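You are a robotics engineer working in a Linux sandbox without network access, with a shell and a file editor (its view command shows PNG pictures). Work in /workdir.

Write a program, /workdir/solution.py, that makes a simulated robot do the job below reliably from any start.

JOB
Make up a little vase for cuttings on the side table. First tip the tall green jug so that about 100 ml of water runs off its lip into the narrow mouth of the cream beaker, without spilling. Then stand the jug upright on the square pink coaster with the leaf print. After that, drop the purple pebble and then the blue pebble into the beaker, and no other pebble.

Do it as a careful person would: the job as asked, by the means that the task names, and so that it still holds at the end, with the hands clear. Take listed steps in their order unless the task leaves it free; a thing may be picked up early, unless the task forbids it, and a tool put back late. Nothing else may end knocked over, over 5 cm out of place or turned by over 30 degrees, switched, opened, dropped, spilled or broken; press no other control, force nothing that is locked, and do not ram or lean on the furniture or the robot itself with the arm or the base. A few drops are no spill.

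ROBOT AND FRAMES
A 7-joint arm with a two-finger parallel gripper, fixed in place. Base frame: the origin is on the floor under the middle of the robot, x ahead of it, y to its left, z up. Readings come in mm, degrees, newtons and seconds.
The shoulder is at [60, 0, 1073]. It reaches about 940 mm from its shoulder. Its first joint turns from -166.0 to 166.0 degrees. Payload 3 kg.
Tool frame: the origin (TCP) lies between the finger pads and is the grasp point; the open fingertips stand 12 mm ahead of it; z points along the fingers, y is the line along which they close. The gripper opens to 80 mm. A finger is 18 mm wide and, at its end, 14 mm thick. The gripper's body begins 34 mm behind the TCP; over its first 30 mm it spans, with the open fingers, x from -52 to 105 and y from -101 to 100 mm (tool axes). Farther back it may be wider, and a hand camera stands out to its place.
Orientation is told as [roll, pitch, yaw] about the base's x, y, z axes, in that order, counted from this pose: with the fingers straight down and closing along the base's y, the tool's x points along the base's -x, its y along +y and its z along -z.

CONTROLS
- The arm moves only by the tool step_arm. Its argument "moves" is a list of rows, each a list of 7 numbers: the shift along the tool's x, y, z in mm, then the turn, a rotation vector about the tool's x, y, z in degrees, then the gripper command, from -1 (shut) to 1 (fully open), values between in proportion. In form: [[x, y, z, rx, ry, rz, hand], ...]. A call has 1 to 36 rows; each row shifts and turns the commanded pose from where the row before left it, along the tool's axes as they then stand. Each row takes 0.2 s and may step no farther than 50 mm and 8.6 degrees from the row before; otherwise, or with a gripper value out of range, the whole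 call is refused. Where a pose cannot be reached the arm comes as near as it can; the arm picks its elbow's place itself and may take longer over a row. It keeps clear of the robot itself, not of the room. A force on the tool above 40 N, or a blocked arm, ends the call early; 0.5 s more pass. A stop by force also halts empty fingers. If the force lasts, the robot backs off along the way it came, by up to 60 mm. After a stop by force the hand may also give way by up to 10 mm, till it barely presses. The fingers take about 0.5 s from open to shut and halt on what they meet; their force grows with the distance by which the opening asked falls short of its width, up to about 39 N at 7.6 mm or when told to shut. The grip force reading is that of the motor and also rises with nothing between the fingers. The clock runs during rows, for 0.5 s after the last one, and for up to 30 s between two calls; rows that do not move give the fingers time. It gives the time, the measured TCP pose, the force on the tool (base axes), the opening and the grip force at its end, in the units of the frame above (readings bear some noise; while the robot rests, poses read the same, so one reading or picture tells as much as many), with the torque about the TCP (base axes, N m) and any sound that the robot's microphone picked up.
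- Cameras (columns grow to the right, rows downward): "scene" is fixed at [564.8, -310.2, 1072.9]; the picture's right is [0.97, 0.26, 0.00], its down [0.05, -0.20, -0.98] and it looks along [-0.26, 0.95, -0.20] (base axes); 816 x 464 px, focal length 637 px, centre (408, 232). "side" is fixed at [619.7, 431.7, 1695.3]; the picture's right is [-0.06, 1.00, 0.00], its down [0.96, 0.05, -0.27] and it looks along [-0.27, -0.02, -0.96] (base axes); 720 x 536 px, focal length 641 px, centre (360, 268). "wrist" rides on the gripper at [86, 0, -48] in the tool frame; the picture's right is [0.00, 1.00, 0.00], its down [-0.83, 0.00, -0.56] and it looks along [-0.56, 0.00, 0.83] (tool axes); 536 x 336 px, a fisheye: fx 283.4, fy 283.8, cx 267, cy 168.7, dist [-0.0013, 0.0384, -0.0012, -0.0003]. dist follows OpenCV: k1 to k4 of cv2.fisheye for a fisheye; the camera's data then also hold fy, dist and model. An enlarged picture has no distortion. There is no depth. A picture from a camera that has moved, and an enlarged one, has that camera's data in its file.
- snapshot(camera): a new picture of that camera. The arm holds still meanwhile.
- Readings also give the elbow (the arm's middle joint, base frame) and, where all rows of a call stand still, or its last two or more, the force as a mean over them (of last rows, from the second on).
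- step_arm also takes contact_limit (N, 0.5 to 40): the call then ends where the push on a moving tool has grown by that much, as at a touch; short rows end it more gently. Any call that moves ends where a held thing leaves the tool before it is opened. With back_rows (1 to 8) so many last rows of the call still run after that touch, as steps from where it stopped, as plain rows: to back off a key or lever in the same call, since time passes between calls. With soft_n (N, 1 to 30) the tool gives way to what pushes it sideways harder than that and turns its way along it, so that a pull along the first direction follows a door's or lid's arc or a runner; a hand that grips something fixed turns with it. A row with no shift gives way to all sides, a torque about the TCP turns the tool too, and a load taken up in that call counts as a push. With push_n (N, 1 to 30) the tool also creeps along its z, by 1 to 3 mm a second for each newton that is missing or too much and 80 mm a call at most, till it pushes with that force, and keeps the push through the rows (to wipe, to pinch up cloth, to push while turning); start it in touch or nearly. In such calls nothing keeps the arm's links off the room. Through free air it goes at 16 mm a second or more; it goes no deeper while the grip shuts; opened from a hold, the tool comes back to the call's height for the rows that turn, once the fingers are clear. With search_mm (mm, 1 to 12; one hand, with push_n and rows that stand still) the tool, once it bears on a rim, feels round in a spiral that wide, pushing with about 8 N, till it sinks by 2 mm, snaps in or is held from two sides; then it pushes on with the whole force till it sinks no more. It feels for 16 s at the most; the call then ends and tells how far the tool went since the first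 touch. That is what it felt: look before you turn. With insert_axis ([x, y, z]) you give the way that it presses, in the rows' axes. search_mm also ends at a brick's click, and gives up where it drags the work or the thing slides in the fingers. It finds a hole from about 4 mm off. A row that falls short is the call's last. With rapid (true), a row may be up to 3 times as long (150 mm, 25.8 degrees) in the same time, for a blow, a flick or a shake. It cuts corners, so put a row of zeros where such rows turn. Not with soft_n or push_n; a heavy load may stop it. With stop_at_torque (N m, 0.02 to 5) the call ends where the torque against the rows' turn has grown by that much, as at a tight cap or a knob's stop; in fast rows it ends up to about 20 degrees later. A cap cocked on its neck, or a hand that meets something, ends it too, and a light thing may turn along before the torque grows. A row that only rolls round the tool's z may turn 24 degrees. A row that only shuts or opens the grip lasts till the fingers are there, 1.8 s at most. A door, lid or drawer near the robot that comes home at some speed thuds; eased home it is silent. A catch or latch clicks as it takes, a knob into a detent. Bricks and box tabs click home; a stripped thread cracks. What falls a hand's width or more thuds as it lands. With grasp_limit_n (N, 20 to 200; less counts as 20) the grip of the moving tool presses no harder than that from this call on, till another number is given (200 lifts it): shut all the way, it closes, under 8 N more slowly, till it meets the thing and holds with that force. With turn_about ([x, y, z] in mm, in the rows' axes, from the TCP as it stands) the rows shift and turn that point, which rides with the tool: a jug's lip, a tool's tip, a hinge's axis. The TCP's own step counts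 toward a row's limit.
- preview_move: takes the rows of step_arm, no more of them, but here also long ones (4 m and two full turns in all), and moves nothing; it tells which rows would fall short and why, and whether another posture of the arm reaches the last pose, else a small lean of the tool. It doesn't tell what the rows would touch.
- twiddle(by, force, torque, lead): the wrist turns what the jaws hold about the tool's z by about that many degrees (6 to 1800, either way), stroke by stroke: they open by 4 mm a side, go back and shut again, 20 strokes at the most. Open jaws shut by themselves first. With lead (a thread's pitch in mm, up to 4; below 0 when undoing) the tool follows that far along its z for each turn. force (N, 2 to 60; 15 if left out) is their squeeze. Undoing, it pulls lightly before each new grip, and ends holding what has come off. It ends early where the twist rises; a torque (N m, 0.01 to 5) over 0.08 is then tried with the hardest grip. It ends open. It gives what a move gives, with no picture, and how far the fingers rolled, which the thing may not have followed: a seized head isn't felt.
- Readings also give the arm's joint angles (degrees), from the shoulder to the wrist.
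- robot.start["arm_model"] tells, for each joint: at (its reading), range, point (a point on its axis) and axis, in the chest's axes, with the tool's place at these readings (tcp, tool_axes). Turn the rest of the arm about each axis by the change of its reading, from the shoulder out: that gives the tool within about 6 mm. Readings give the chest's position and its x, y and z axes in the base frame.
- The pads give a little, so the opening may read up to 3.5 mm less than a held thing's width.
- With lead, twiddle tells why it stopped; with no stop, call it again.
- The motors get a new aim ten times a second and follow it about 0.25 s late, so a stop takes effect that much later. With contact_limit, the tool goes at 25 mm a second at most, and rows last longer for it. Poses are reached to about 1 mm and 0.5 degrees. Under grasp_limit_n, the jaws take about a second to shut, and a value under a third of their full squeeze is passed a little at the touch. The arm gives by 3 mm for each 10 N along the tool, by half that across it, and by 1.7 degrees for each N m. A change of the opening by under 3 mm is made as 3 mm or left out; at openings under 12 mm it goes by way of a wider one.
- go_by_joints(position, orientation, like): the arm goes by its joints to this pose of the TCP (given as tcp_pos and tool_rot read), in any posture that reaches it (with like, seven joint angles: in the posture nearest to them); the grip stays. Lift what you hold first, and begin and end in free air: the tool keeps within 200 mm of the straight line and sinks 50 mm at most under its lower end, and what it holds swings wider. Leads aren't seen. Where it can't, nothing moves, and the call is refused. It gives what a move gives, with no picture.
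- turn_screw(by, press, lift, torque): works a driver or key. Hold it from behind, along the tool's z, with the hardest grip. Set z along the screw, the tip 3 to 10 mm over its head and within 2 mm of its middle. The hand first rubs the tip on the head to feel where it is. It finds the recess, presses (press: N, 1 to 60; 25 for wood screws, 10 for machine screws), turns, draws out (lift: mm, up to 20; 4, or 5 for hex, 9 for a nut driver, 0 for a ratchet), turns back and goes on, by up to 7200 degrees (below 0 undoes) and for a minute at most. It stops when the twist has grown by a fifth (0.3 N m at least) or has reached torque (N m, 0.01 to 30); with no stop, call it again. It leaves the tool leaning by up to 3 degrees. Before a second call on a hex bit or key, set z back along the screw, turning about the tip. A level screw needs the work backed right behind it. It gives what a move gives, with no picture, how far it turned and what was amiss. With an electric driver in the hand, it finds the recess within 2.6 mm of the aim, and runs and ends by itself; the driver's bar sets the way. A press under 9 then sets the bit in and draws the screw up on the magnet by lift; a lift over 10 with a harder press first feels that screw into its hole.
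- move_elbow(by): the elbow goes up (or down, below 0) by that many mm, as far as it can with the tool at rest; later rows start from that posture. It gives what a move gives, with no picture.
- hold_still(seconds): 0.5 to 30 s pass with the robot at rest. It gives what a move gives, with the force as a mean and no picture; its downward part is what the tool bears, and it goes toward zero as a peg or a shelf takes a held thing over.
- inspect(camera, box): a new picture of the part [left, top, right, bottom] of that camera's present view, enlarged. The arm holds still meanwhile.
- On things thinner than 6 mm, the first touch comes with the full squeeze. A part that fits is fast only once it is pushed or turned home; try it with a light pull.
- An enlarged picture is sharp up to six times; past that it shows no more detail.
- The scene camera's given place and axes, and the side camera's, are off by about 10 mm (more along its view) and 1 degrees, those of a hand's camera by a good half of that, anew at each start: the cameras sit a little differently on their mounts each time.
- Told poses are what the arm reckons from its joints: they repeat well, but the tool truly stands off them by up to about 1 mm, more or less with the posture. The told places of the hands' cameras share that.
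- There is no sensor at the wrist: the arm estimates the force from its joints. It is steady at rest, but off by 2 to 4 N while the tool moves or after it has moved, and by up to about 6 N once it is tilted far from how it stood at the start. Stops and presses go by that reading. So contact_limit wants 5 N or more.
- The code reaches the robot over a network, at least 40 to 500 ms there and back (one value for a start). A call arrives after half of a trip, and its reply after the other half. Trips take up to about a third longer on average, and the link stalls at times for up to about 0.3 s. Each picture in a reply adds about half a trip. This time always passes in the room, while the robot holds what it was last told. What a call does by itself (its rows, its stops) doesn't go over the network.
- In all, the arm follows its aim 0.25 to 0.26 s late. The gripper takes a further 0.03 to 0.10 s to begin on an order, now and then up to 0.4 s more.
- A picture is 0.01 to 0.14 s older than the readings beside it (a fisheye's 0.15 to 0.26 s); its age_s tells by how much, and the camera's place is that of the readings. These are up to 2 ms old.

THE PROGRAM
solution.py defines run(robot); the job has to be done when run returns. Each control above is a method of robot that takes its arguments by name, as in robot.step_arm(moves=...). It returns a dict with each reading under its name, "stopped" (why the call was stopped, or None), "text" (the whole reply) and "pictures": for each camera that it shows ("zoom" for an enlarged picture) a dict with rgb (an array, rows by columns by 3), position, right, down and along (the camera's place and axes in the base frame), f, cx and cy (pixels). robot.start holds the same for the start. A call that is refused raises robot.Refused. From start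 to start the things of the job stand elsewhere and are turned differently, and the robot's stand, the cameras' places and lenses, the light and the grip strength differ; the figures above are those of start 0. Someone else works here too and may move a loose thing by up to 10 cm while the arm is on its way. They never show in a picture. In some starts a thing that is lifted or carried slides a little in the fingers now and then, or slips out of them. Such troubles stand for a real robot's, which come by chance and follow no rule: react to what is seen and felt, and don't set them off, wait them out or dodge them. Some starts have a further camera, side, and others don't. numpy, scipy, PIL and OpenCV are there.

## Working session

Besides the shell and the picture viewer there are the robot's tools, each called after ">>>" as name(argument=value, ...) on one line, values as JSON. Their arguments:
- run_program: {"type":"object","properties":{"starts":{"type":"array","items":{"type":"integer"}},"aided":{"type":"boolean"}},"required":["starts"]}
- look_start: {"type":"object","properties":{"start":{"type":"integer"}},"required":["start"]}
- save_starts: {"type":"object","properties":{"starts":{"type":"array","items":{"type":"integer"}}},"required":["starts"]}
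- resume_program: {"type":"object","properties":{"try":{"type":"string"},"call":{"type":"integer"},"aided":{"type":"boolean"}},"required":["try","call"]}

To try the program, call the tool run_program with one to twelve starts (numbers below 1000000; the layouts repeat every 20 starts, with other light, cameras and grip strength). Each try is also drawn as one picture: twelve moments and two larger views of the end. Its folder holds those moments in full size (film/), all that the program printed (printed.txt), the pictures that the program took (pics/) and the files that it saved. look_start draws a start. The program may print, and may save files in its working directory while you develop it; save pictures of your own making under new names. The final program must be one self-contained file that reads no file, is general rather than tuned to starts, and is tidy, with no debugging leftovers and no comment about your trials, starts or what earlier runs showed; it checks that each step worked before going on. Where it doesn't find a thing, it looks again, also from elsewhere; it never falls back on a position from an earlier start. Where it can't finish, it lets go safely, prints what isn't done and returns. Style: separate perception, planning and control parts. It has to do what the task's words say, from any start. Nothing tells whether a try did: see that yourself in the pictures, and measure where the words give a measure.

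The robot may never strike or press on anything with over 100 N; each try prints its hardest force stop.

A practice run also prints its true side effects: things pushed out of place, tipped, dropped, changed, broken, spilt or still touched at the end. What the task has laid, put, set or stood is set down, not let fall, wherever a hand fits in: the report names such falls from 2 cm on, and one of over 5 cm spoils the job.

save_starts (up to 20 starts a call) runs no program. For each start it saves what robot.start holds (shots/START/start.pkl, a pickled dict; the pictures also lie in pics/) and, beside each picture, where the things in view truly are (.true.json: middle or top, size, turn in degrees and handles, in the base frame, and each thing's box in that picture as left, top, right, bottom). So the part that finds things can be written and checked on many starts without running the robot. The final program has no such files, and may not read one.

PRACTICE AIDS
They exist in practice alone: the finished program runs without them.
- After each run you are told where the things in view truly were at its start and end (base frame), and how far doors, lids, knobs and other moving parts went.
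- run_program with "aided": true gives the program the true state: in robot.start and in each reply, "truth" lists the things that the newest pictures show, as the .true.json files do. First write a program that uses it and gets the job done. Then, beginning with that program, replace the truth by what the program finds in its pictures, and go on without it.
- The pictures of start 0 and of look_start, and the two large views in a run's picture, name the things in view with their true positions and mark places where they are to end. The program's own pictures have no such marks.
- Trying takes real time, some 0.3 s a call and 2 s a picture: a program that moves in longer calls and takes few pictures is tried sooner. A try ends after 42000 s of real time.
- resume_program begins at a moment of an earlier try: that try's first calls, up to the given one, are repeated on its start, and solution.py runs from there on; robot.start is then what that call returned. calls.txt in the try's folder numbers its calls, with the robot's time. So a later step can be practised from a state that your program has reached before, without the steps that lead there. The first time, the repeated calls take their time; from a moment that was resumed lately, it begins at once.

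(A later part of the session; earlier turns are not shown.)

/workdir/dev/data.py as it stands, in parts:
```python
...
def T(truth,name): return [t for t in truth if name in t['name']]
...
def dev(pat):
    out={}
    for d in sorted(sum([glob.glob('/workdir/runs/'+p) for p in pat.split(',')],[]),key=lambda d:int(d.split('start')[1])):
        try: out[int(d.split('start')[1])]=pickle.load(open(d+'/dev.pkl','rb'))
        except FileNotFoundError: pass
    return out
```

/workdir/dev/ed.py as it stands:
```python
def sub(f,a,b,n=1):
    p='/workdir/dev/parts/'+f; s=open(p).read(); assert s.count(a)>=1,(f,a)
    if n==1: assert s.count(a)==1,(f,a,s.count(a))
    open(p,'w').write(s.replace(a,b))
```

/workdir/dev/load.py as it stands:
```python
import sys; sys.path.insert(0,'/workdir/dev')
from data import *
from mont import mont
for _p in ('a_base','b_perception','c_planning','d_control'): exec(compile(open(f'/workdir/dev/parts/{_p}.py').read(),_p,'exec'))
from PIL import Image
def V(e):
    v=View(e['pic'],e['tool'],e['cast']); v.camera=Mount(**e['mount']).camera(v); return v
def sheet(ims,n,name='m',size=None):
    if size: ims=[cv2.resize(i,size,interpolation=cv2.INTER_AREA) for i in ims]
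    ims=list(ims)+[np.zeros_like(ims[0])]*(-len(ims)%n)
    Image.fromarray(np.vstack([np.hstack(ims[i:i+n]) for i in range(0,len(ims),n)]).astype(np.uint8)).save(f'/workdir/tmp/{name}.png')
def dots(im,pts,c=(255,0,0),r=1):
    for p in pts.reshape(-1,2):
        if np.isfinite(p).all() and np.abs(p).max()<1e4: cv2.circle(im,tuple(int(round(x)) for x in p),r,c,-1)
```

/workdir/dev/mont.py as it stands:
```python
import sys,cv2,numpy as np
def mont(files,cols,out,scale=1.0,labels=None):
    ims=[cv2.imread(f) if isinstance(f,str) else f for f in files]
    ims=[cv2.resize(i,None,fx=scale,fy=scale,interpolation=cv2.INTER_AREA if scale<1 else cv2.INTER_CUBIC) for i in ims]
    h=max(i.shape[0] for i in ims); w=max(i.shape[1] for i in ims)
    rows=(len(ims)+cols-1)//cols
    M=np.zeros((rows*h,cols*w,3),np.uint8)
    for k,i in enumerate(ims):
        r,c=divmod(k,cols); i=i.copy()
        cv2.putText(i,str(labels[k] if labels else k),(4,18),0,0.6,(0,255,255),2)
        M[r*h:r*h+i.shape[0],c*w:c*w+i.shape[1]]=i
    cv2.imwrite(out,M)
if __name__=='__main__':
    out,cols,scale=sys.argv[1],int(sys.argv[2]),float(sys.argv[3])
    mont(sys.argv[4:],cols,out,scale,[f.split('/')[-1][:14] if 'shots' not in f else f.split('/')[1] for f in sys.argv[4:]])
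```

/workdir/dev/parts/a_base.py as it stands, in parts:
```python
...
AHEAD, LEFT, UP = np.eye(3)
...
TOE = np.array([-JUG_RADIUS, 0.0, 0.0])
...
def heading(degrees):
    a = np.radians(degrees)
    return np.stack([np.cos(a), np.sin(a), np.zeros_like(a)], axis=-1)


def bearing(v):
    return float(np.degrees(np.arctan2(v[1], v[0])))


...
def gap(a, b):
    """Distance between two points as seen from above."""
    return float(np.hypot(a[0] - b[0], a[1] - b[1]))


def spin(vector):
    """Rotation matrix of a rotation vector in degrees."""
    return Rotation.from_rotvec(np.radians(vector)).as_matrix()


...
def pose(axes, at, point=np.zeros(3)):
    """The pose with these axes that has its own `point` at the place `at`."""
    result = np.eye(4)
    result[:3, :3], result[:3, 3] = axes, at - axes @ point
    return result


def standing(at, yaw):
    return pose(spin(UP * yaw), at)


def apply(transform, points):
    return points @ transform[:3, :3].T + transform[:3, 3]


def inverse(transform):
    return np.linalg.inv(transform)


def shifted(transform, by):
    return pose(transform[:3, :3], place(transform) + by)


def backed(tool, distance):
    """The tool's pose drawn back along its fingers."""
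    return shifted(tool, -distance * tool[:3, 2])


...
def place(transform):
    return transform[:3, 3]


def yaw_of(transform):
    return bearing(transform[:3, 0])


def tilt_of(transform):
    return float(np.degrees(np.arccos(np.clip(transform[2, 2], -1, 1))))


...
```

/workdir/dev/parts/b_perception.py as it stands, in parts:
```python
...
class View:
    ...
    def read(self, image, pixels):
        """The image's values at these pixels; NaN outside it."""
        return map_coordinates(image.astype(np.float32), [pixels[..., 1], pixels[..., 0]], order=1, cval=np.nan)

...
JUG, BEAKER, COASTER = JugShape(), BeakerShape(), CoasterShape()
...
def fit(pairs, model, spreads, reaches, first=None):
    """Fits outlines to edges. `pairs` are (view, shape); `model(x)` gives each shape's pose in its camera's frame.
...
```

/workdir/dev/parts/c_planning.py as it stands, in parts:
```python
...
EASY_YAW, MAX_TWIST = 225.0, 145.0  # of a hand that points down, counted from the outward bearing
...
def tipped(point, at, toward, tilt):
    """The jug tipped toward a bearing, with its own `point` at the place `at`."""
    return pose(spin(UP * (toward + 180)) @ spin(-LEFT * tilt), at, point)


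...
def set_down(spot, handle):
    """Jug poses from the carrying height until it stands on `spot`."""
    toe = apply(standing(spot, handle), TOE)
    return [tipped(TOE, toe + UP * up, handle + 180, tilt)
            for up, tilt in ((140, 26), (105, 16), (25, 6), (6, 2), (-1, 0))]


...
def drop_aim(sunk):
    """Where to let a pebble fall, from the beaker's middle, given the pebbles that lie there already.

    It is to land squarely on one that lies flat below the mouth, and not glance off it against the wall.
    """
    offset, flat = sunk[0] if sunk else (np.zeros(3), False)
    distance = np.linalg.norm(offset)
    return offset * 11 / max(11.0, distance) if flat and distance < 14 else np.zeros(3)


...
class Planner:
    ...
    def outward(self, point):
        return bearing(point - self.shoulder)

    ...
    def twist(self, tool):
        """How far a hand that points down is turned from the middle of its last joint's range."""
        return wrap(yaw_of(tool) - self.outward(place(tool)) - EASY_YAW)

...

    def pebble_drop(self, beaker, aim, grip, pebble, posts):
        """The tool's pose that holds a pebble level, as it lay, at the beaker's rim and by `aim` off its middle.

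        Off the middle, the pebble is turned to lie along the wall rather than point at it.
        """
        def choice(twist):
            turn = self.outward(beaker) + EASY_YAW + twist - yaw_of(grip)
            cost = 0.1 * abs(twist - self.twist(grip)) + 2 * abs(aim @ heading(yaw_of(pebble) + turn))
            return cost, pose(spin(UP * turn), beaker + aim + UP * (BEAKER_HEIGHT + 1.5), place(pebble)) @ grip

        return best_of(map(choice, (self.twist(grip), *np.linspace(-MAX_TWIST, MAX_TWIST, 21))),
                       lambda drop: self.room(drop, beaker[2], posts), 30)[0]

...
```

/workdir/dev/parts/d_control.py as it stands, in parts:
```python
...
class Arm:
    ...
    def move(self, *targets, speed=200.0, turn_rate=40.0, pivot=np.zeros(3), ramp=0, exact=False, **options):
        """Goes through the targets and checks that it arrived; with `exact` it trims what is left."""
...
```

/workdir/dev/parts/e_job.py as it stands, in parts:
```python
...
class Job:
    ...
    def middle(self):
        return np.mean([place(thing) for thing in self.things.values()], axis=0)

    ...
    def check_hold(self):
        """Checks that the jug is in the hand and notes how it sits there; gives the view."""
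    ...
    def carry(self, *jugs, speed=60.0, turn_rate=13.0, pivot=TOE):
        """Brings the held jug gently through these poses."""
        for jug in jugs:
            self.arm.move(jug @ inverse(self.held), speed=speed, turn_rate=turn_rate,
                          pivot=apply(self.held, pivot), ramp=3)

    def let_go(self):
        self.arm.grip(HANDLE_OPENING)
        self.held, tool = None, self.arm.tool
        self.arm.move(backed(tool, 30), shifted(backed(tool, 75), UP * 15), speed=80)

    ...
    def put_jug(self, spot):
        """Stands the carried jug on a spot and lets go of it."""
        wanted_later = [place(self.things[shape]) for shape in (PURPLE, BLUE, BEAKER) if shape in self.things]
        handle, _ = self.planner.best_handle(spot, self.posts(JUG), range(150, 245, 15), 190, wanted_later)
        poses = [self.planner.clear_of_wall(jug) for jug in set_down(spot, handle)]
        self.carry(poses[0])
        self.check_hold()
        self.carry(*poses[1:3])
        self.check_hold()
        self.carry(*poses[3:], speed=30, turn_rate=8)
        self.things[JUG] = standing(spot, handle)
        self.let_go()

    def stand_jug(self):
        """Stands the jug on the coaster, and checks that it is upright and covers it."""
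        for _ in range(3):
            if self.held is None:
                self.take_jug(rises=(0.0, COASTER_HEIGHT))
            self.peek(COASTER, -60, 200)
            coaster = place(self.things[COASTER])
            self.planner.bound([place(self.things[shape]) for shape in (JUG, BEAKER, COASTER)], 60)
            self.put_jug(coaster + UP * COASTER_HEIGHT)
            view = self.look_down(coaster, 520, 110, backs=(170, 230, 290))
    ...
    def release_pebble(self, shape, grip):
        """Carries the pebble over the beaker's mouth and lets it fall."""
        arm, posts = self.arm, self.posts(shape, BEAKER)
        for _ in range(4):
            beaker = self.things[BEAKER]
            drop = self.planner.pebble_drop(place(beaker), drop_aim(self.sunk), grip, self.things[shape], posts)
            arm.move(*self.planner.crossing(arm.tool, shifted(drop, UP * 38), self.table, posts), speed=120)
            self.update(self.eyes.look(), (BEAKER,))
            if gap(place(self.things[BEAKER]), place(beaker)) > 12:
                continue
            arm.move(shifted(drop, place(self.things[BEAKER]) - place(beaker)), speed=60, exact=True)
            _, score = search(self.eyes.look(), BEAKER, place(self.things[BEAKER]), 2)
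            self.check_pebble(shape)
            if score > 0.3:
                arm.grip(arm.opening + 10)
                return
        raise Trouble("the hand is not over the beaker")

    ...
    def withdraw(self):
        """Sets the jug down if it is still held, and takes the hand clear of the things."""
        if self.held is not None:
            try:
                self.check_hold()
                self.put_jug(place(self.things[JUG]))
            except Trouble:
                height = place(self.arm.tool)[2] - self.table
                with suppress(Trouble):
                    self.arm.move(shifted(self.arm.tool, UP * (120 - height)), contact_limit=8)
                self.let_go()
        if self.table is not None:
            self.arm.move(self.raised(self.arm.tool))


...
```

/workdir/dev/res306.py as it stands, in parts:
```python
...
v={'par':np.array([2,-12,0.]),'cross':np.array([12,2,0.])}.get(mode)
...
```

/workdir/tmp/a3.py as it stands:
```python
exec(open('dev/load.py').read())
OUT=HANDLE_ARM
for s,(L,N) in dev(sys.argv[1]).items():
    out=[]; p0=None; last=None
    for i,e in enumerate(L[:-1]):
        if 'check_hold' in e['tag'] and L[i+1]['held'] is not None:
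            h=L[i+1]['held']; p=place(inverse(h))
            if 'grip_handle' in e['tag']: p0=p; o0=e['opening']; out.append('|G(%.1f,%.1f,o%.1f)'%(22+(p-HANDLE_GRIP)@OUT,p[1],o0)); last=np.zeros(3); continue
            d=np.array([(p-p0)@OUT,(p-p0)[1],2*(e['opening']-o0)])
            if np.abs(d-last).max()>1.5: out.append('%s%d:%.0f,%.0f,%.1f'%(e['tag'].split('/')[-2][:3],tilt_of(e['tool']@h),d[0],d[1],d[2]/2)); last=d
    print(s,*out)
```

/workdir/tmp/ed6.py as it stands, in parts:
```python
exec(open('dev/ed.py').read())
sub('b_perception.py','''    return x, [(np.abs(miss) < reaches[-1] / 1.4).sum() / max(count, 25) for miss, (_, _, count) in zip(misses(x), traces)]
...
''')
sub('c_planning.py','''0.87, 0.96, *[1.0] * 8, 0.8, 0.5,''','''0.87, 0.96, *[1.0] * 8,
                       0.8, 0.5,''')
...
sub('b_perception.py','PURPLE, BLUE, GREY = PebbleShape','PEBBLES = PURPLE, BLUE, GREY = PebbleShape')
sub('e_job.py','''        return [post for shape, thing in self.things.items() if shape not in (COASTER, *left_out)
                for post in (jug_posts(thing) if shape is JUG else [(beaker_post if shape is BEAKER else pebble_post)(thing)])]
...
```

View /workdir/runs/055_start319/film.png

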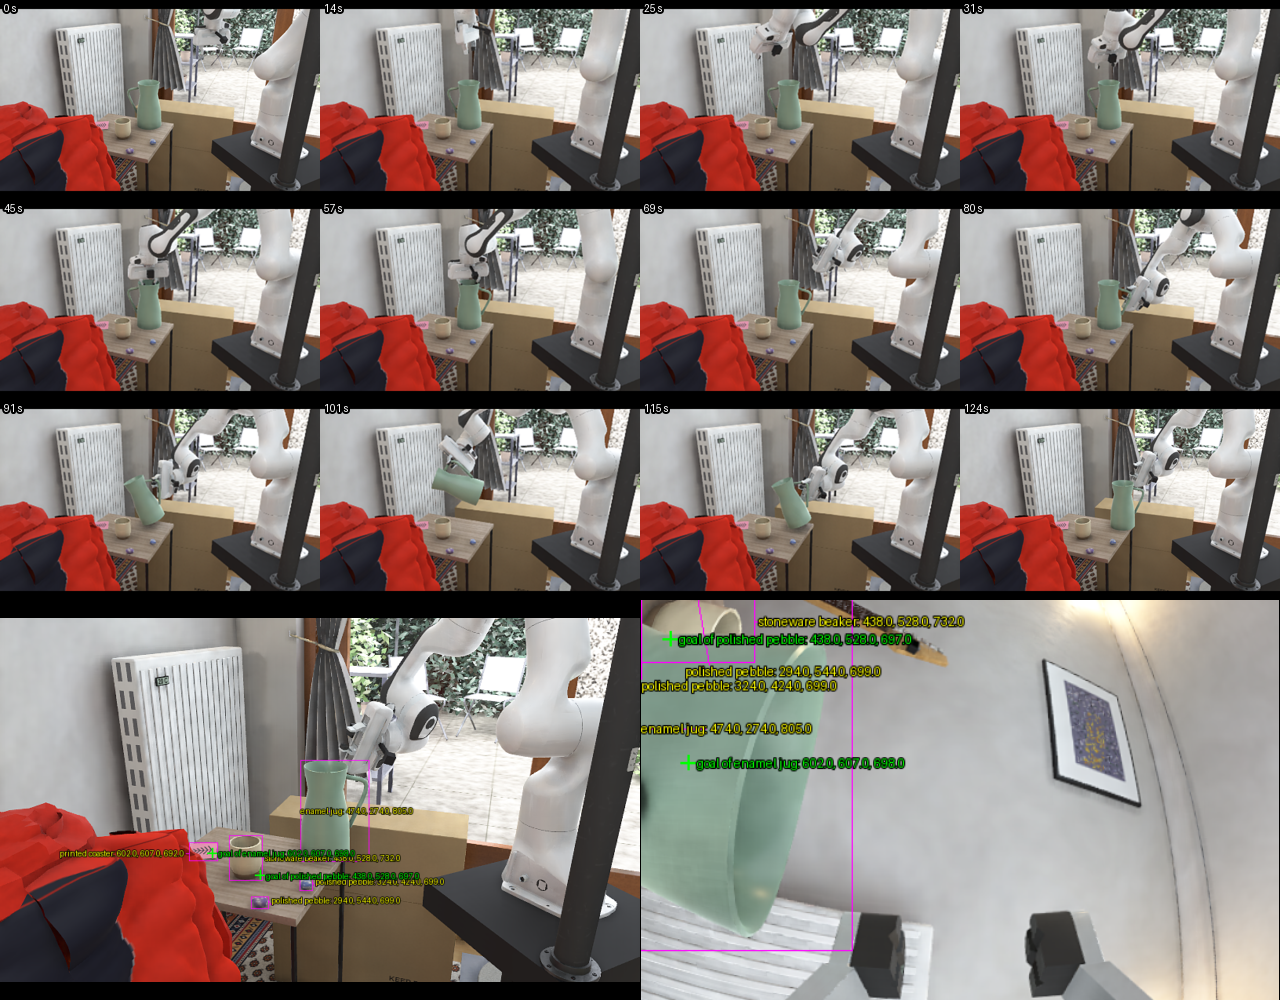

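```bash
cd /workdir && python3 tmp/a3.py '055*'; python3 tmp/a3.py '054*'; python3 tmp/a3.py '032*'
```

```text
301 |G(23.3,0.3,o11.9) tak30:-2,0,0.0
302 |G(22.7,0.7,o12.0) pou73:0,-1,0.8 pou82:-0,-1,1.6 put30:1,-1,0.0
306 |G(22.9,0.9,o11.9) pou73:3,-1,0.0 pee74:0,-2,0.0 pou73:2,-2,0.0 pee74:-0,-2,0.0
310 |G(22.4,0.4,o11.9) pou81:-1,-1,1.0 pou79:-1,-1,2.4 pee75:-0,0,1.4 pou85:-1,-2,1.4 pou82:-1,-3,2.0 pou75:0,-3,0.7 pou83:-1,-1,2.7 pee76:1,-1,1.4 pou85:0,-3,2.0 put31:0,-3,0.0 |G(20.2,-0.0,o11.9) tak29:2,1,0.0 pou85:-0,-1,0.7 put27:1,-2,0.0
312 |G(22.0,0.4,o12.0) pou78:0,-2,0.7 pou80:1,-1,0.5
313 |G(24.4,1.1,o11.8) pee73:-2,-0,0.0
314 |G(20.7,-0.1,o11.9)
315 |G(22.0,0.4,o11.9) tak14:-2,0,0.0 pou73:-1,-2,0.0 pou73:2,3,0.0 |G(21.8,0.8,o11.9) pou73:2,-1,0.0 put27:5,0,0.0
316 |G(22.9,0.6,o11.9)
319 |G(21.1,0.8,o12.0) tak31:2,-7,0.3 put5:2,-7,1.9
323 |G(24.2,0.3,o12.0) tak14:-2,-0,0.0 pou81:1,-0,0.0 pee74:-1,-0,0.0 pou74:1,-1,0.0 pee74:-1,-1,0.0
331 |G(22.1,0.2,o12.0)
40 |G(23.0,0.6,o11.8) pou81:-2,-0,0.3 pou78:0,-0,0.3
43 |G(21.9,0.7,o11.9) pou72:2,-1,0.3 pee74:-0,-1,0.7 pou85:2,-1,0.7 pee74:-0,-1,0.7
44 |G(21.3,0.5,o11.9) pee73:2,0,0.0 pou73:4,0,0.0 pou80:2,-0,0.0
45 |G(23.0,0.1,o11.9)
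47 |G(21.5,0.1,o12.1) pou74:-2,-0,0.0 pou73:0,-0,0.0 pou79:-2,-2,1.1 pee74:3,-2,0.4 pou84:0,-2,0.4
48 |G(23.0,0.2,o12.0)
49 |G(23.7,-0.3,o12.0)
51 |G(21.9,1.4,o12.0)
53
56 |G(24.0,-0.2,o12.0) pou78:2,-0,0.0 pee74:-1,-0,0.0 pou73:2,-0,0.0 pou73:-0,-0,0.0 pou83:2,-0,0.0 pee74:-1,-0,0.0
57 |G(24.0,0.0,o11.9) tak30:2,0,0.0 pou73:-0,0,0.2 pou73:-2,-0,0.2 pee74:-1,-0,0.2 put26:1,-0,0.0
58 |G(22.0,0.7,o11.9)
0 |G(23.0,0.8,o12.0) tak30:1,-8,0.0 pee70:1,-6,0.6 |G(22.2,1.0,o12.0) pee74:1,-1,0.8 put28:1,-1,0.0
1 |G(23.3,0.5,o11.9) pee72:-2,0,0.3 pou73:-2,-1,0.7
15 |G(22.7,0.2,o11.8) pou81:2,-1,0.7
23 |G(23.8,0.1,o12.0) pee72:2,2,0.2 pou73:5,-0,0.2 pou80:7,-1,0.2 pee74:3,0,0.2 pee74:6,1,0.2
24 |G(22.5,0.1,o12.0) pee70:1,0,1.0 pou73:3,0,1.0 pou80:0,-1,1.2 put31:2,-0,0.0 |G(21.5,0.4,o12.0) pou72:1,-1,1.2 pou83:2,-2,1.2 put30:1,-2,0.0
27 |G(19.9,-0.3,o12.1) pee71:2,0,0.4 pou73:-0,-0,0.4 pou80:-1,-2,1.6 pou83:-2,-0,1.6 pee74:1,-0,1.2 put30:-1,-0,0.0
29 |G(21.0,1.1,o12.0) tak29:-0,-3,0.0 pee73:4,-1,0.2 put28:8,-4,0.0
31 |G(21.9,0.3,o12.0) pou84:-1,-1,1.2 pee75:0,-1,0.7
32 |G(22.9,0.7,o12.2) pou79:-1,-2,0.3
33 |G(22.4,1.1,o11.9) tak30:2,-0,0.0 pou72:-0,-1,1.2 pou77:0,-3,2.1 put31:1,-2,0.0 |G(22.6,0.4,o12.1)
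36 |G(23.5,0.4,o12.1) tak14:-3,0,-0.3 pou73:-2,-1,0.6 pou79:-1,-2,1.8 put32:-3,-1,-0.3 |G(24.1,1.1,o11.8) pee68:6,0,0.9 pou69:10,0,2.1
38 |G(22.3,0.7,o11.8) pou72:4,-1,0.5 pou78:2,-2,1.6 put30:2,-2,0.0 |G(20.0,0.5,o11.8) tak14:2,-0,0.0 pou73:3,-0,0.5
```

```bash
cd /workdir && cat dev/resume.py; sed -n 1,40p dev/res306.py; grep -n "^def fit" -A42 dev/parts/b_perception.py; cat > tmp/b2.py <<'E'
exec(open('dev/load.py').read())
L,N=dev('055_start319*')[319]
e=L[22]; v=V(e); h0=e['held']
J0=e['tool']@h0; print('before',tilt_of(J0),apply(J0,TOE), 'jug', place(e['things']['green jug']))
ims=[]
for sw in (0,10,20,30):
  for yw in (-15,0,15):
    h=h0@pose(spin(-LEFT*sw)@spin(UP*yw),place(inverse(h0)),place(inverse(h0)))
    for _ in range(3):
        tool = inverse(v.camera) @ v.tool
        sl=lambda x: pose(spin(x[:3]), x[3:]) @ h
        x,(s,)=fit([(v,JUG)],lambda x:[tool@sl(x)],[6,6,6,4,2,4],(24,14,8,4,2,2,2)); h=sl(x)
    J=e['tool']@h
    print(sw,yw,'%.2f'%s,np.round(place(inverse(h)),1),'tilt %.1f yaw %.0f'%(tilt_of(J),yaw_of(J)-yaw_of(J0)),np.round(apply(J,TOE)),np.round(J0[:3,:3].T@J[:3,2],2))
E
python3 tmp/b2.py
```

```text
# dev: on resume run dev/res.py
import os
def slot(name):
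    for k in range(99):
        try: os.mkdir('/workdir/tmp/%s%d'%(name,k)); return k
        except FileExistsError: pass
_run2=run
def run(robot):
    if robot.start['time_s']<1: return _run2(robot)
    exec(open('/workdir/dev/res.py').read(),dict(globals(),robot=robot))
G=Job.__init__.__globals__
k=slot('rslot'); mode,ax,ay=eval(open('/workdir/dev/resvar.txt').read())[k]
e=pickle.load(open('/workdir/runs/055_start306/dev.pkl','rb'))[0][44]
job=Job(robot); job.eyes.mount=Mount(**e['mount']); job.eyes.cast=e['cast']; job.arm.command=2*36/80-1
job.things={s:e['things'][s.name] for s in (JUG,BEAKER,COASTER,BLUE,GREY) if s.name in e['things']}
job.table=place(job.things[BEAKER])[2]; job.planner.bound([place(job.things[s]) for s in (JUG,BEAKER)],60); job.dropped=1
def ins(tr): return ' '.join('%d,%d,%d/%d/%d'%(*(np.array(t['centre'])-[344,610,690]),t.get('tilt') or 0,t['yaw']%180) for t in tr if 'pebble' in t['name'] and gap(t['centre'],[344,610])<36)
G['drop_aim']=lambda s:np.array([ax,ay,0.])
pd=Planner.pebble_drop
if mode=='rad': Planner.pebble_drop=lambda s,b,a,*r:pd(s,b+a,a*0,*r)
v={'par':np.array([2,-12,0.]),'cross':np.array([12,2,0.])}.get(mode)
if v is not None: Planner.pebble_drop=lambda s,b,a,*r:pd(s,b+a-v,v,*r)
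import io,contextlib
with contextlib.redirect_stdout(io.StringIO()): job.drop_pebble(BLUE)
r=[x for x in LOG if 'release_pebble' in x['tag']][-1]
print(mode,ax,ay,'rel',ins(r['truth']),'>',ins(LOG[-1]['truth']))
277:def fit(pairs, model, spreads, reaches, first=None):
278-    """Fits outlines to edges. `pairs` are (view, shape); `model(x)` gives each shape's pose in its camera's frame.
279-
280-    The unknowns x are expected within `spreads` of zero. The edges are looked for once for each of
281-    `reaches`, the first time at the poses `first` if they are given. Gives x and, for each pair, the
282-    share of its outline that lies on an edge.
283-    """
284-    x, spreads = np.zeros(len(spreads)), np.array(spreads, dtype=float)
285-
286-    def misses(values):
287-        return [(unit(apply(seen, points)) * planes).sum(axis=1)
288-                for seen, (points, planes, _) in zip(model(values), traces)]
289-
290-    for reach in reaches:
291-        traces = [trace(view, shape, seen, reach) for (view, shape), seen in zip(pairs, first or model(x))]
292-        first, miss = None, np.hstack(misses(x))
293-        slopes = np.column_stack([np.hstack(misses(x + step)) - miss for step in 0.01 * np.eye(len(x))]) / 0.01
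294-        change = np.zeros(len(x))
295-        for scale in reach * np.array([4, 1, 0.5, 0.25, 0.25]):
296-            weighted = slopes.T / (1 + ((miss + slopes @ change) / scale) ** 2)
297-            change = -np.linalg.solve(weighted @ slopes + np.diag(spreads ** -2), weighted @ miss + x / spreads ** 2)
298-        x = x + change
299-    hits = [(np.abs(miss) < reaches[-1] / 1.4).sum() for miss in misses(x)]
300-    return x, [hit / max(count, 25) for hit, (_, _, count) in zip(hits, traces)]
301-
302-
303-def moved(thing, x, y, z, turn):
304-    return standing(place(thing) + [x, y, z], yaw_of(thing) + turn)
305-
306-
307-def refine(view, shape, thing, rise=0.01, reaches=None):
308-    """The pose of a standing thing near `thing` that fits the picture, and the share of its outline seen there."""
309-    x, (share,) = fit([(view, shape)], lambda x: [inverse(view.camera) @ moved(thing, *x)], [10, 10, rise, 5],
310-                      reaches or shape.reaches)
311-    return moved(thing, *x), share
312-
313-
314-def locate(view, shape, near, reach, rises=(0.0,)):
315-    """A standing thing's pose within `reach` of the point `near`, or None; `rises` are heights to try."""
316-    thing, score = max((search(view, shape, near + UP * rise, reach) for rise in rises), key=lambda found: found[1])
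317-    if score < 0.35:
318-        return None
319-    if shape is JUG:
before 5.369261139931671 [557.6 413.4 720.7] jug [516.1 360.4 689.9]
0 -15 0.71 [ 89.4  -1.2 176.6] tilt 23.6 yaw 11 [495. 372. 690.] [-0.3 -0.   0.9]
0 0 0.29 [ 97.   -2.5 179.2] tilt 16.7 yaw 8 [507. 407. 697.] [-0.2  0.1  1. ]
0 15 0.28 [101.3  -5.4 177. ] tilt 16.0 yaw 10 [508. 416. 700.] [-0.2  0.1  1. ]
10 -15 0.69 [ 89.4  -1.2 176.5] tilt 23.7 yaw 11 [495. 372. 690.] [-0.3 -0.   0.9]
10 0 0.28 [101.2  -1.5 178.5] tilt 15.1 yaw 8 [512. 417. 700.] [-0.2  0.1  1. ]
10 15 0.75 [ 89.1  -7.9 176.4] tilt 23.7 yaw 16 [491. 374. 690.] [-0.3 -0.   0.9]
20 -15 0.69 [ 89.4  -1.3 176.5] tilt 23.7 yaw 11 [495. 372. 690.] [-0.3 -0.   0.9]
20 0 0.73 [ 89.4  -4.7 176.4] tilt 23.6 yaw 13 [493. 374. 690.] [-0.3 -0.   0.9]
20 15 0.75 [ 89.1  -8.  176.4] tilt 23.7 yaw 16 [491. 374. 690.] [-0.3 -0.   0.9]
30 -15 0.00 [ 91.5  -6.2 178.7] tilt 35.4 yaw -18 [518. 293. 681.] [-0.5 -0.   0.9]
30 0 0.32 [ 98.1  -4.7 172.1] tilt 19.8 yaw 9 [503. 399. 698.] [-0.2  0.1  1. ]
30 15 0.75 [ 89.1  -8.  176.4] tilt 23.7 yaw 16 [491. 374. 690.] [-0.3 -0.   0.9]
```

```bash
cd /workdir; cat runs/055_start310/printed.txt | cut -c1-200 | head -12; cat > tmp/b3.py <<'E'
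exec(open('dev/load.py').read())
import glob,pickle
for pat in ('055*','054*'):
  for s,(L,N) in dev(pat).items():
    out=[]
    for i,e in enumerate(L):
        if e['tag'].endswith('take_pebble') and i+1<len(L) and not L[i+1]['tag'].endswith('take_pebble'):
            T=e['tool']; g=backed(T,-30)
            nm=min((k for k in e['things'] if 'pebble' in k),key=lambda k:gap(place(e['things'][k]),place(g)))
            p=e['things'][nm]
            lean=np.degrees(np.arcsin(T[2,0]))
            turn=(bearing(T[:3,1])-90-yaw_of(p)+90)%180-90
            nx=L[i+1]
            out.append('%s turn %3.0f lean %3.0f o=%4.1f %s|'%(nm[:4],turn,lean,nx['opening'],'' if 'release' in nx['tag'] else 'LOST'))
    print(s,'F%2.0f'%max(e['force'] for e in L),*out)
E
python3 tmp/b3.py
```

```text
fill 211 6; lvl 0; pour 211 72 82.6 90.8; lvl 28; pour 164 72 82.4 90.9; lvl 47; pour 139 53 85.0 92.2; lvl 75; pour 111 25 84.8 90.1; lvl 76; REGRIP [ 0.1 -2.7 -0.1]; lvl 76; pour 118 24 87.0 92.2; l
in 1 [([-4, 2], 0), ([10, -4], 0)]; STOP drop_pebble/take_pebble/move/follow/drive 465.9 stopped in row 3: the held thing left the tool; the commanded pose is now the measured one
trouble@ drop_pebble/take_pebble/move/follow/drive 466 stopped in row 3: the held thing left the tool; the commanded pose is 
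trouble@ drop_pebble/take_pebble/find 490 the blue pebble is not to be seen
trouble@ drop_pebble/take_pebble/find 519 the blue pebble is not to be seen
trouble@ drop_pebble/take_pebble/find 547 the blue pebble is not to be seen
trouble@ drop_pebble/take_pebble/find 576 the blue pebble is not to be seen
trouble@ drop_pebble/take_pebble/find 605 the blue pebble is not to be seen
trouble@ drop_pebble/take_pebble/find 633 the blue pebble is not to be seen
trouble@ drop_pebble/take_pebble/find 662 the blue pebble is not to be seen
trouble@ drop_pebble 664 the blue pebble is not to be seen
Stopped: the blue pebble is not to be seen. Not done: drop the blue pebble into the beaker.
301 F36 purp turn   0 lean   0 o=25.2 | blue turn  75 lean   0 o=33.2 |
302 F21 purp turn   0 lean -16 o=25.6 | blue turn  -0 lean -16 o=25.6 |
306 F45 purp turn -15 lean  -0 o=25.8 | blue turn  -0 lean -16 o=25.2 |
310 F23 purp turn  -0 lean  -0 o=25.5 | blue turn  30 lean  16 o=49.6 LOST|
312 F25 purp turn   0 lean  16 o=25.7 | blue turn  15 lean  -0 o=25.7 |
313 F38 purp turn   0 lean  -0 o=26.0 | blue turn  75 lean  32 o=33.5 |
314 F42 purp turn  -0 lean  -0 o=25.5 | blue turn  -0 lean  16 o=24.9 |
315 F27 purp turn   0 lean -16 o=25.7 | blue turn  -0 lean  -0 o=25.1 |
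316 F30 purp turn  60 lean   0 o=33.1 | blue turn -30 lean  -0 o=49.9 LOST| blue turn   0 lean -16 o=25.9 |
319 F21
323 F46 purp turn  15 lean   0 o=26.0 | blue turn  -0 lean -16 o=25.2 |
331 F44 purp turn   0 lean   0 o=25.2 | blue turn  -0 lean   0 o=25.1 |
40 F34 purp turn   0 lean   0 o=25.4 | blue turn  45 lean  -0 o=30.7 |
43 F22 purp turn  15 lean  -0 o=50.0 LOST| purp turn  -0 lean   0 o=26.2 | blue turn  -0 lean -16 o=25.8 |
44 F37 purp turn  45 lean -16 o=49.7 LOST| purp turn -15 lean   0 o=26.6 | blue turn  -0 lean  -0 o=25.2 |
45 F24 purp turn -45 lean -16 o=28.7 | blue turn  15 lean   0 o=25.4 |
47 F24 purp turn  -0 lean  -0 o=25.7 | blue turn -30 lean   0 o=28.4 |
48 F41 purp turn  15 lean  -0 o=25.2 | blue turn -30 lean   0 o=27.6 |
49 F38 purp turn   0 lean   0 o=25.2 | blue turn  -0 lean   0 o=26.1 |
51 F34 purp turn  -0 lean  -0 o=25.6 | blue turn   0 lean  -0 o=49.6 LOST| blue turn  -0 lean  -0 o=25.5 |
53 F 0
56 F35 purp turn -45 lean   0 o=28.9 | purp turn -30 lean  -0 o=28.3 | purp turn -30 lean   0 o=28.1 | blue turn -30 lean   0 o=28.3 |
57 F28 purp turn  75 lean   0 o=34.1 | blue turn  -0 lean -16 o=25.3 |
58 F26 purp turn  -0 lean   0 o=26.4 | blue turn   0 lean  -0 o=50.4 LOST| blue turn  -0 lean   0 o=25.5 |
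```

```bash
cd /workdir && grep -h -o "trouble@ drop_pebble[^ ]* [0-9]* .\{0,60\}" runs/05[45]_*/printed.txt | grep -v "not to be seen" | cut -c1-150; grep -l "left the tool" runs/0[2-9]*/printed.txt; cat > tmp/b4.py <<'E'
exec(open('dev/load.py').read())
L,N=dev('055_start310*')[310]
idx=[i for i,e in enumerate(L) if 'take_pebble' in e['tag']]
for i in idx[:8]: print(i,L[i]['tag'],L[i]['t'])
k=idx[3]
sheet([L[i]['pic']['rgb'] for i in range(k,k+4)],2,size=(804,504))
print({n:(np.round(place(t)),round(yaw_of(t))) for n,t in L[k+2]['things'].items()})
E
python3 tmp/b4.py
```

```text
trouble@ drop_pebble/release_pebble/move/follow/drive 184 stopped in row 1: the held thing left the tool; the commande
trouble@ drop_pebble/take_pebble/pebble_in_place 199 the purple pebble is not where it was
trouble@ drop_pebble/take_pebble/pebble_in_place 242 the blue pebble is not where it was
trouble@ drop_pebble/release_pebble 234 the hand is not over the beaker
trouble@ drop_pebble/release_pebble 284 the hand is not over the beaker
trouble@ drop_pebble/take_pebble/pebble_in_place 252 the blue pebble is not where it was
trouble@ drop_pebble/take_pebble/move/follow/drive 466 stopped in row 3: the held thing left the tool; the commande
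trouble@ drop_pebble/take_pebble/pebble_in_place 298 the blue pebble is not where it was
runs/020_start0/printed.txt
runs/020_start15/printed.txt
runs/020_start2/printed.txt
runs/026_start12/printed.txt
runs/027_start12/printed.txt
runs/029_start2/printed.txt
runs/029_start202/printed.txt
runs/029_start22/printed.txt
runs/029_start62/printed.txt
runs/029_start82/printed.txt
runs/030_start82/printed.txt
runs/031_start0/printed.txt
runs/031_start5/printed.txt
runs/032_start31/printed.txt
runs/032_start36/printed.txt
runs/054_start43/printed.txt
runs/055_start310/printed.txt
runs/057_start6/printed.txt
67 drop_pebble/take_pebble/find 411.7
68 drop_pebble/take_pebble 417.5
69 drop_pebble/take_pebble 421.2
74 drop_pebble/take_pebble/find 449.8
75 drop_pebble/take_pebble 455.4
76 drop_pebble/take_pebble 459.3
77 drop_pebble/take_pebble/find 471.6
78 drop_pebble/take_pebble/find 477.0
{'pink coaster': (array([666., 373., 690.]), 84), 'cream beaker': (array([367., 310., 690.]), 0), 'green jug': (array([667., 372., 695.]), -137), 'blue pebble': (array([247., 326., 690.]), 88), 'grey pebble': (array([444., 512., 690.]), 46)}
```

View /workdir/tmp/m.png

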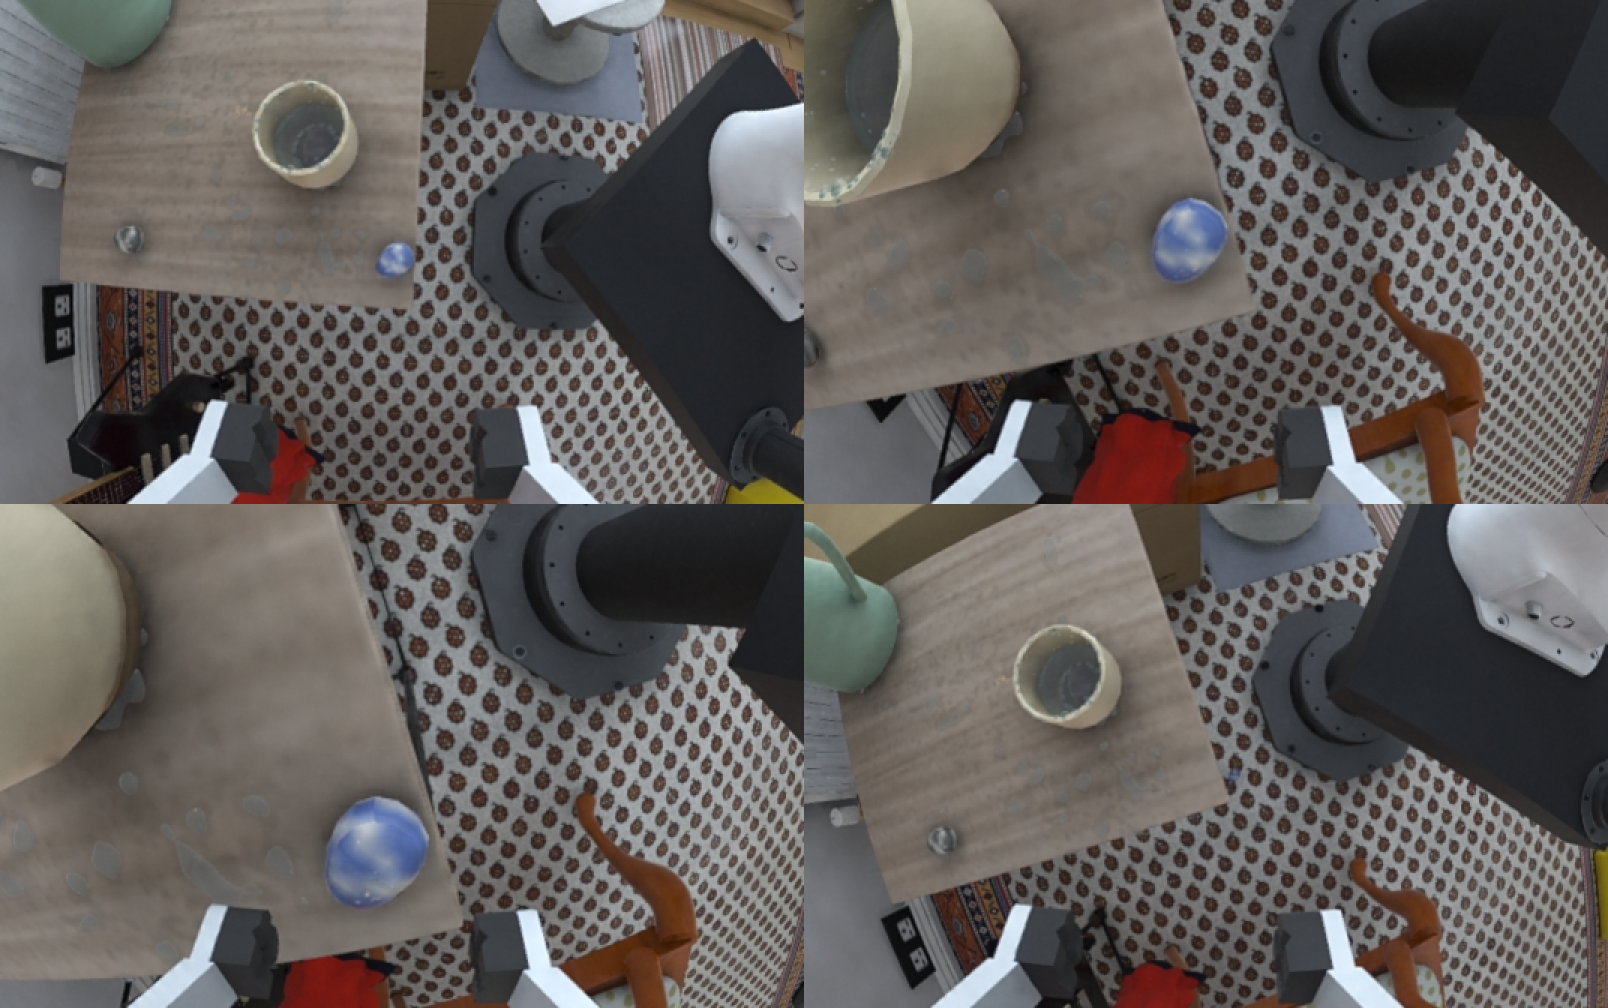

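```bash
cd /workdir && cat > tmp/e1.py <<'E'
exec(open('dev/ed.py').read())
sub('c_planning.py','''    """Jug poses from the carrying height until it stands on `spot`."""
    toe = apply(standing(spot, handle), TOE)
    return [tipped(TOE, toe + UP * up, handle + 180, tilt)
            for up, tilt in ((140, 26), (105, 16), (25, 6), (6, 2), (-1, 0))]
''','''    """Jug poses from the carrying height until it stands on `spot`; it hangs upright only when nearly down."""
    toe = apply(standing(spot, handle), TOE)
    return [tipped(TOE, toe + UP * up, handle + 180, tilt)
            for up, tilt in ((140, 26), (90, 24), (22, 16), (8, 6), (3, 2), (-1, 0))]
''')
sub('c_planning.py','''    """Where to let a pebble fall, from the beaker's middle, given the pebbles that lie there already.

    It is to land squarely on one that lies flat below the mouth, and not glance off it against the wall.
    """
    offset, flat = sunk[0] if sunk else (np.zeros(3), False)
    distance = np.linalg.norm(offset)
    return offset * 11 / max(11.0, distance) if flat and distance < 14 else np.zeros(3)
''','''    """Where to let a pebble fall, from the beaker's middle, and a vector across which it is best held.

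    It is not to glance off a pebble that lies flat in there and jolt the beaker: it lands squarely
    on one near the middle, and with only its end on one that lies near the wall.
    """
    offset = sunk[0][0] if sunk and sunk[0][1] else np.zeros(3)
    return (offset, offset) if np.linalg.norm(offset) < 11 else (np.zeros(3), np.cross(UP, offset))
''')
sub('c_planning.py','''    def pebble_drop(self, beaker, aim, grip, pebble, posts):
        """The tool's pose that holds a pebble level, as it lay, at the beaker's rim and by `aim` off its middle.

        Off the middle, the pebble is turned to lie along the wall rather than point at it.
        """
        def choice(twist):
            turn = self.outward(beaker) + EASY_YAW + twist - yaw_of(grip)
            cost = 0.1 * abs(twist - self.twist(grip)) + 2 * abs(aim @ heading(yaw_of(pebble) + turn))
''','''    def pebble_drop(self, beaker, sunk, grip, pebble, posts):
        """The tool's pose that holds a pebble level, as it lay, at the beaker's rim."""
        aim, across = drop_aim(sunk)

        def choice(twist):
            turn = self.outward(beaker) + EASY_YAW + twist - yaw_of(grip)
            cost = 0.1 * abs(twist - self.twist(grip)) + 2 * abs(across @ heading(yaw_of(pebble) + turn))
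''')
sub('e_job.py','pebble_drop(place(beaker), drop_aim(self.sunk), grip','pebble_drop(place(beaker), self.sunk, grip')
sub('e_job.py','''        """Stands the carried jug on a spot and lets go of it."""''','''        """Stands the carried jug on a spot, or near it if it swings in the fingers, and lets go of it."""''')
sub('e_job.py','''        self.carry(*poses[1:3])
        self.check_hold()
        self.carry(*poses[3:], speed=30, turn_rate=8)
        self.things[JUG] = standing(spot, handle)
        self.let_go()
''','''        try:
            self.carry(*poses[1:3])
            self.check_hold()
            self.carry(*poses[3:], speed=30, turn_rate=8)
        except Trouble:
            self.touch_down()
        self.things[JUG] = standing(spot, handle)
        self.let_go()

    def touch_down(self):
        """Lowers the hand until the jug bears on what is below it."""
        height = place(self.arm.tool)[2] - self.table
        with suppress(Trouble):
            self.arm.move(shifted(self.arm.tool, UP * (120 - height)), contact_limit=8)
''')
sub('e_job.py','''                height = place(self.arm.tool)[2] - self.table
                with suppress(Trouble):
                    self.arm.move(shifted(self.arm.tool, UP * (120 - height)), contact_limit=8)
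                self.let_go()
''','''                self.touch_down()
                self.let_go()
''')
E
python3 tmp/e1.py; cat dev/data.py | head -50; ls shots | head -30; cat dev/plantest.py | head -30
```

```text
import pickle,glob,json,numpy as np
def logs(pat='02[23]_start*'):
    out={}
    for d in sorted(sum([glob.glob('/workdir/runs/'+p) for p in pat.split(',')],[]),key=lambda d:int(d.split('start')[1])):
        try: out[int(d.split('start')[1])]={e['tag']:e for e in pickle.load(open(d+'/log.pkl','rb'))}
        except FileNotFoundError: pass
    return out
def shot(s): return pickle.load(open(f'/workdir/shots/{s}/start.pkl','rb'))
def shot_truth(s,cam='scene'):
    t=json.load(open(glob.glob(f'/workdir/shots/{s}/pics/*{cam}.true.json')[0])); return t if isinstance(t,list) else t.get('things',t)
def T(truth,name): return [t for t in truth if name in t['name']]
def hd(a): return np.array([np.cos(np.radians(a)),np.sin(np.radians(a)),0.])
def tjug(truth):
    t=T(truth,'jug')[0]; c=np.array(t['centre'],float)-26.5*hd(t['yaw']+90.); c[2]=t['foot_top_z'][0]; return c,t['yaw']+90.
def tthing(t): return np.array([*t['centre'][:2],t['foot_top_z'][0]],float),t['yaw']
np.set_printoptions(precision=1,suppress=True,linewidth=200)
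def dev(pat):
    out={}
    for d in sorted(sum([glob.glob('/workdir/runs/'+p) for p in pat.split(',')],[]),key=lambda d:int(d.split('start')[1])):
        try: out[int(d.split('start')[1])]=pickle.load(open(d+'/dev.pkl','rb'))
        except FileNotFoundError: pass
    return out
0
1
10
11
12
13
14
15
16
17
18
19
2
3
4
5
6
7
8
9
import sys,time,pickle,json,numpy as np
sys.path.insert(0,'/workdir')
from solution import *
for s in range(20):
    st=pickle.load(open('/workdir/shots/%d/start.pkl'%s,'rb'))
    rep={'truth':sum([json.load(open('/workdir/shots/%d/pics/000_%s.true.json'%(s,c)))['things'] for c in ('side','scene')],[])}
    pl=Planner(st); t=time.time()
    jug=true_jug(T(rep,'jug')[0]); bk=true_thing(T(rep,'beaker')[0]); co=true_thing(T(rep,'coaster')[0]); pb=[true_thing(t) for t in T(rep,'pebble')[:2]]
    posts=[(place(bk),38,85)]+[(place(p),18,19) for p in pb]
    turn=pl.jug_turn(jug,bk,posts); j2=standing(place(jug),yaw_of(jug)+turn)
    held=inverse(handle_grip()); az=pl.pour_bearing(bk,held)
    C=place(co)+UP*5; hp,sc=pl.best_handle(C,posts,range(150,245,15),185,[place(p) for p in pb])
    m=[round(pl.posture(j@handle_grip())[1]) for j in lift_off(j2)+[pouring(bk,az,97,5),peeking(place(bk),az,45,105,74),peeking(place(co),pl.outward(C)+5,-60,200,70)]+set_down(C,hp)[:2]]
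    J=standing(C,hp); jp=jug_posts(J); o=[]
    for k in (0,1):
        g=pl.pebble_grip(pb[k],jp+[(place(bk),38,85),(place(pb[1-k]),17,19)]); d=pl.pebble_drop(bk,g,jp)
        o+=[round(180-tilt_of(g)),round(wrap(yaw_of(g)-yaw_of(pb[k]))),round(pl.room(g,640,jp+[(place(bk),38,85)],48)),round(pl.room(d,690,jp))]
    print(s,'turn',round(turn),round(pl.handle_room(j2,posts)),'az',round(az-pl.outward(place(bk))),'hp',round(hp-pl.outward(C)),round(sc),m,o,round(time.time()-t,1))
```

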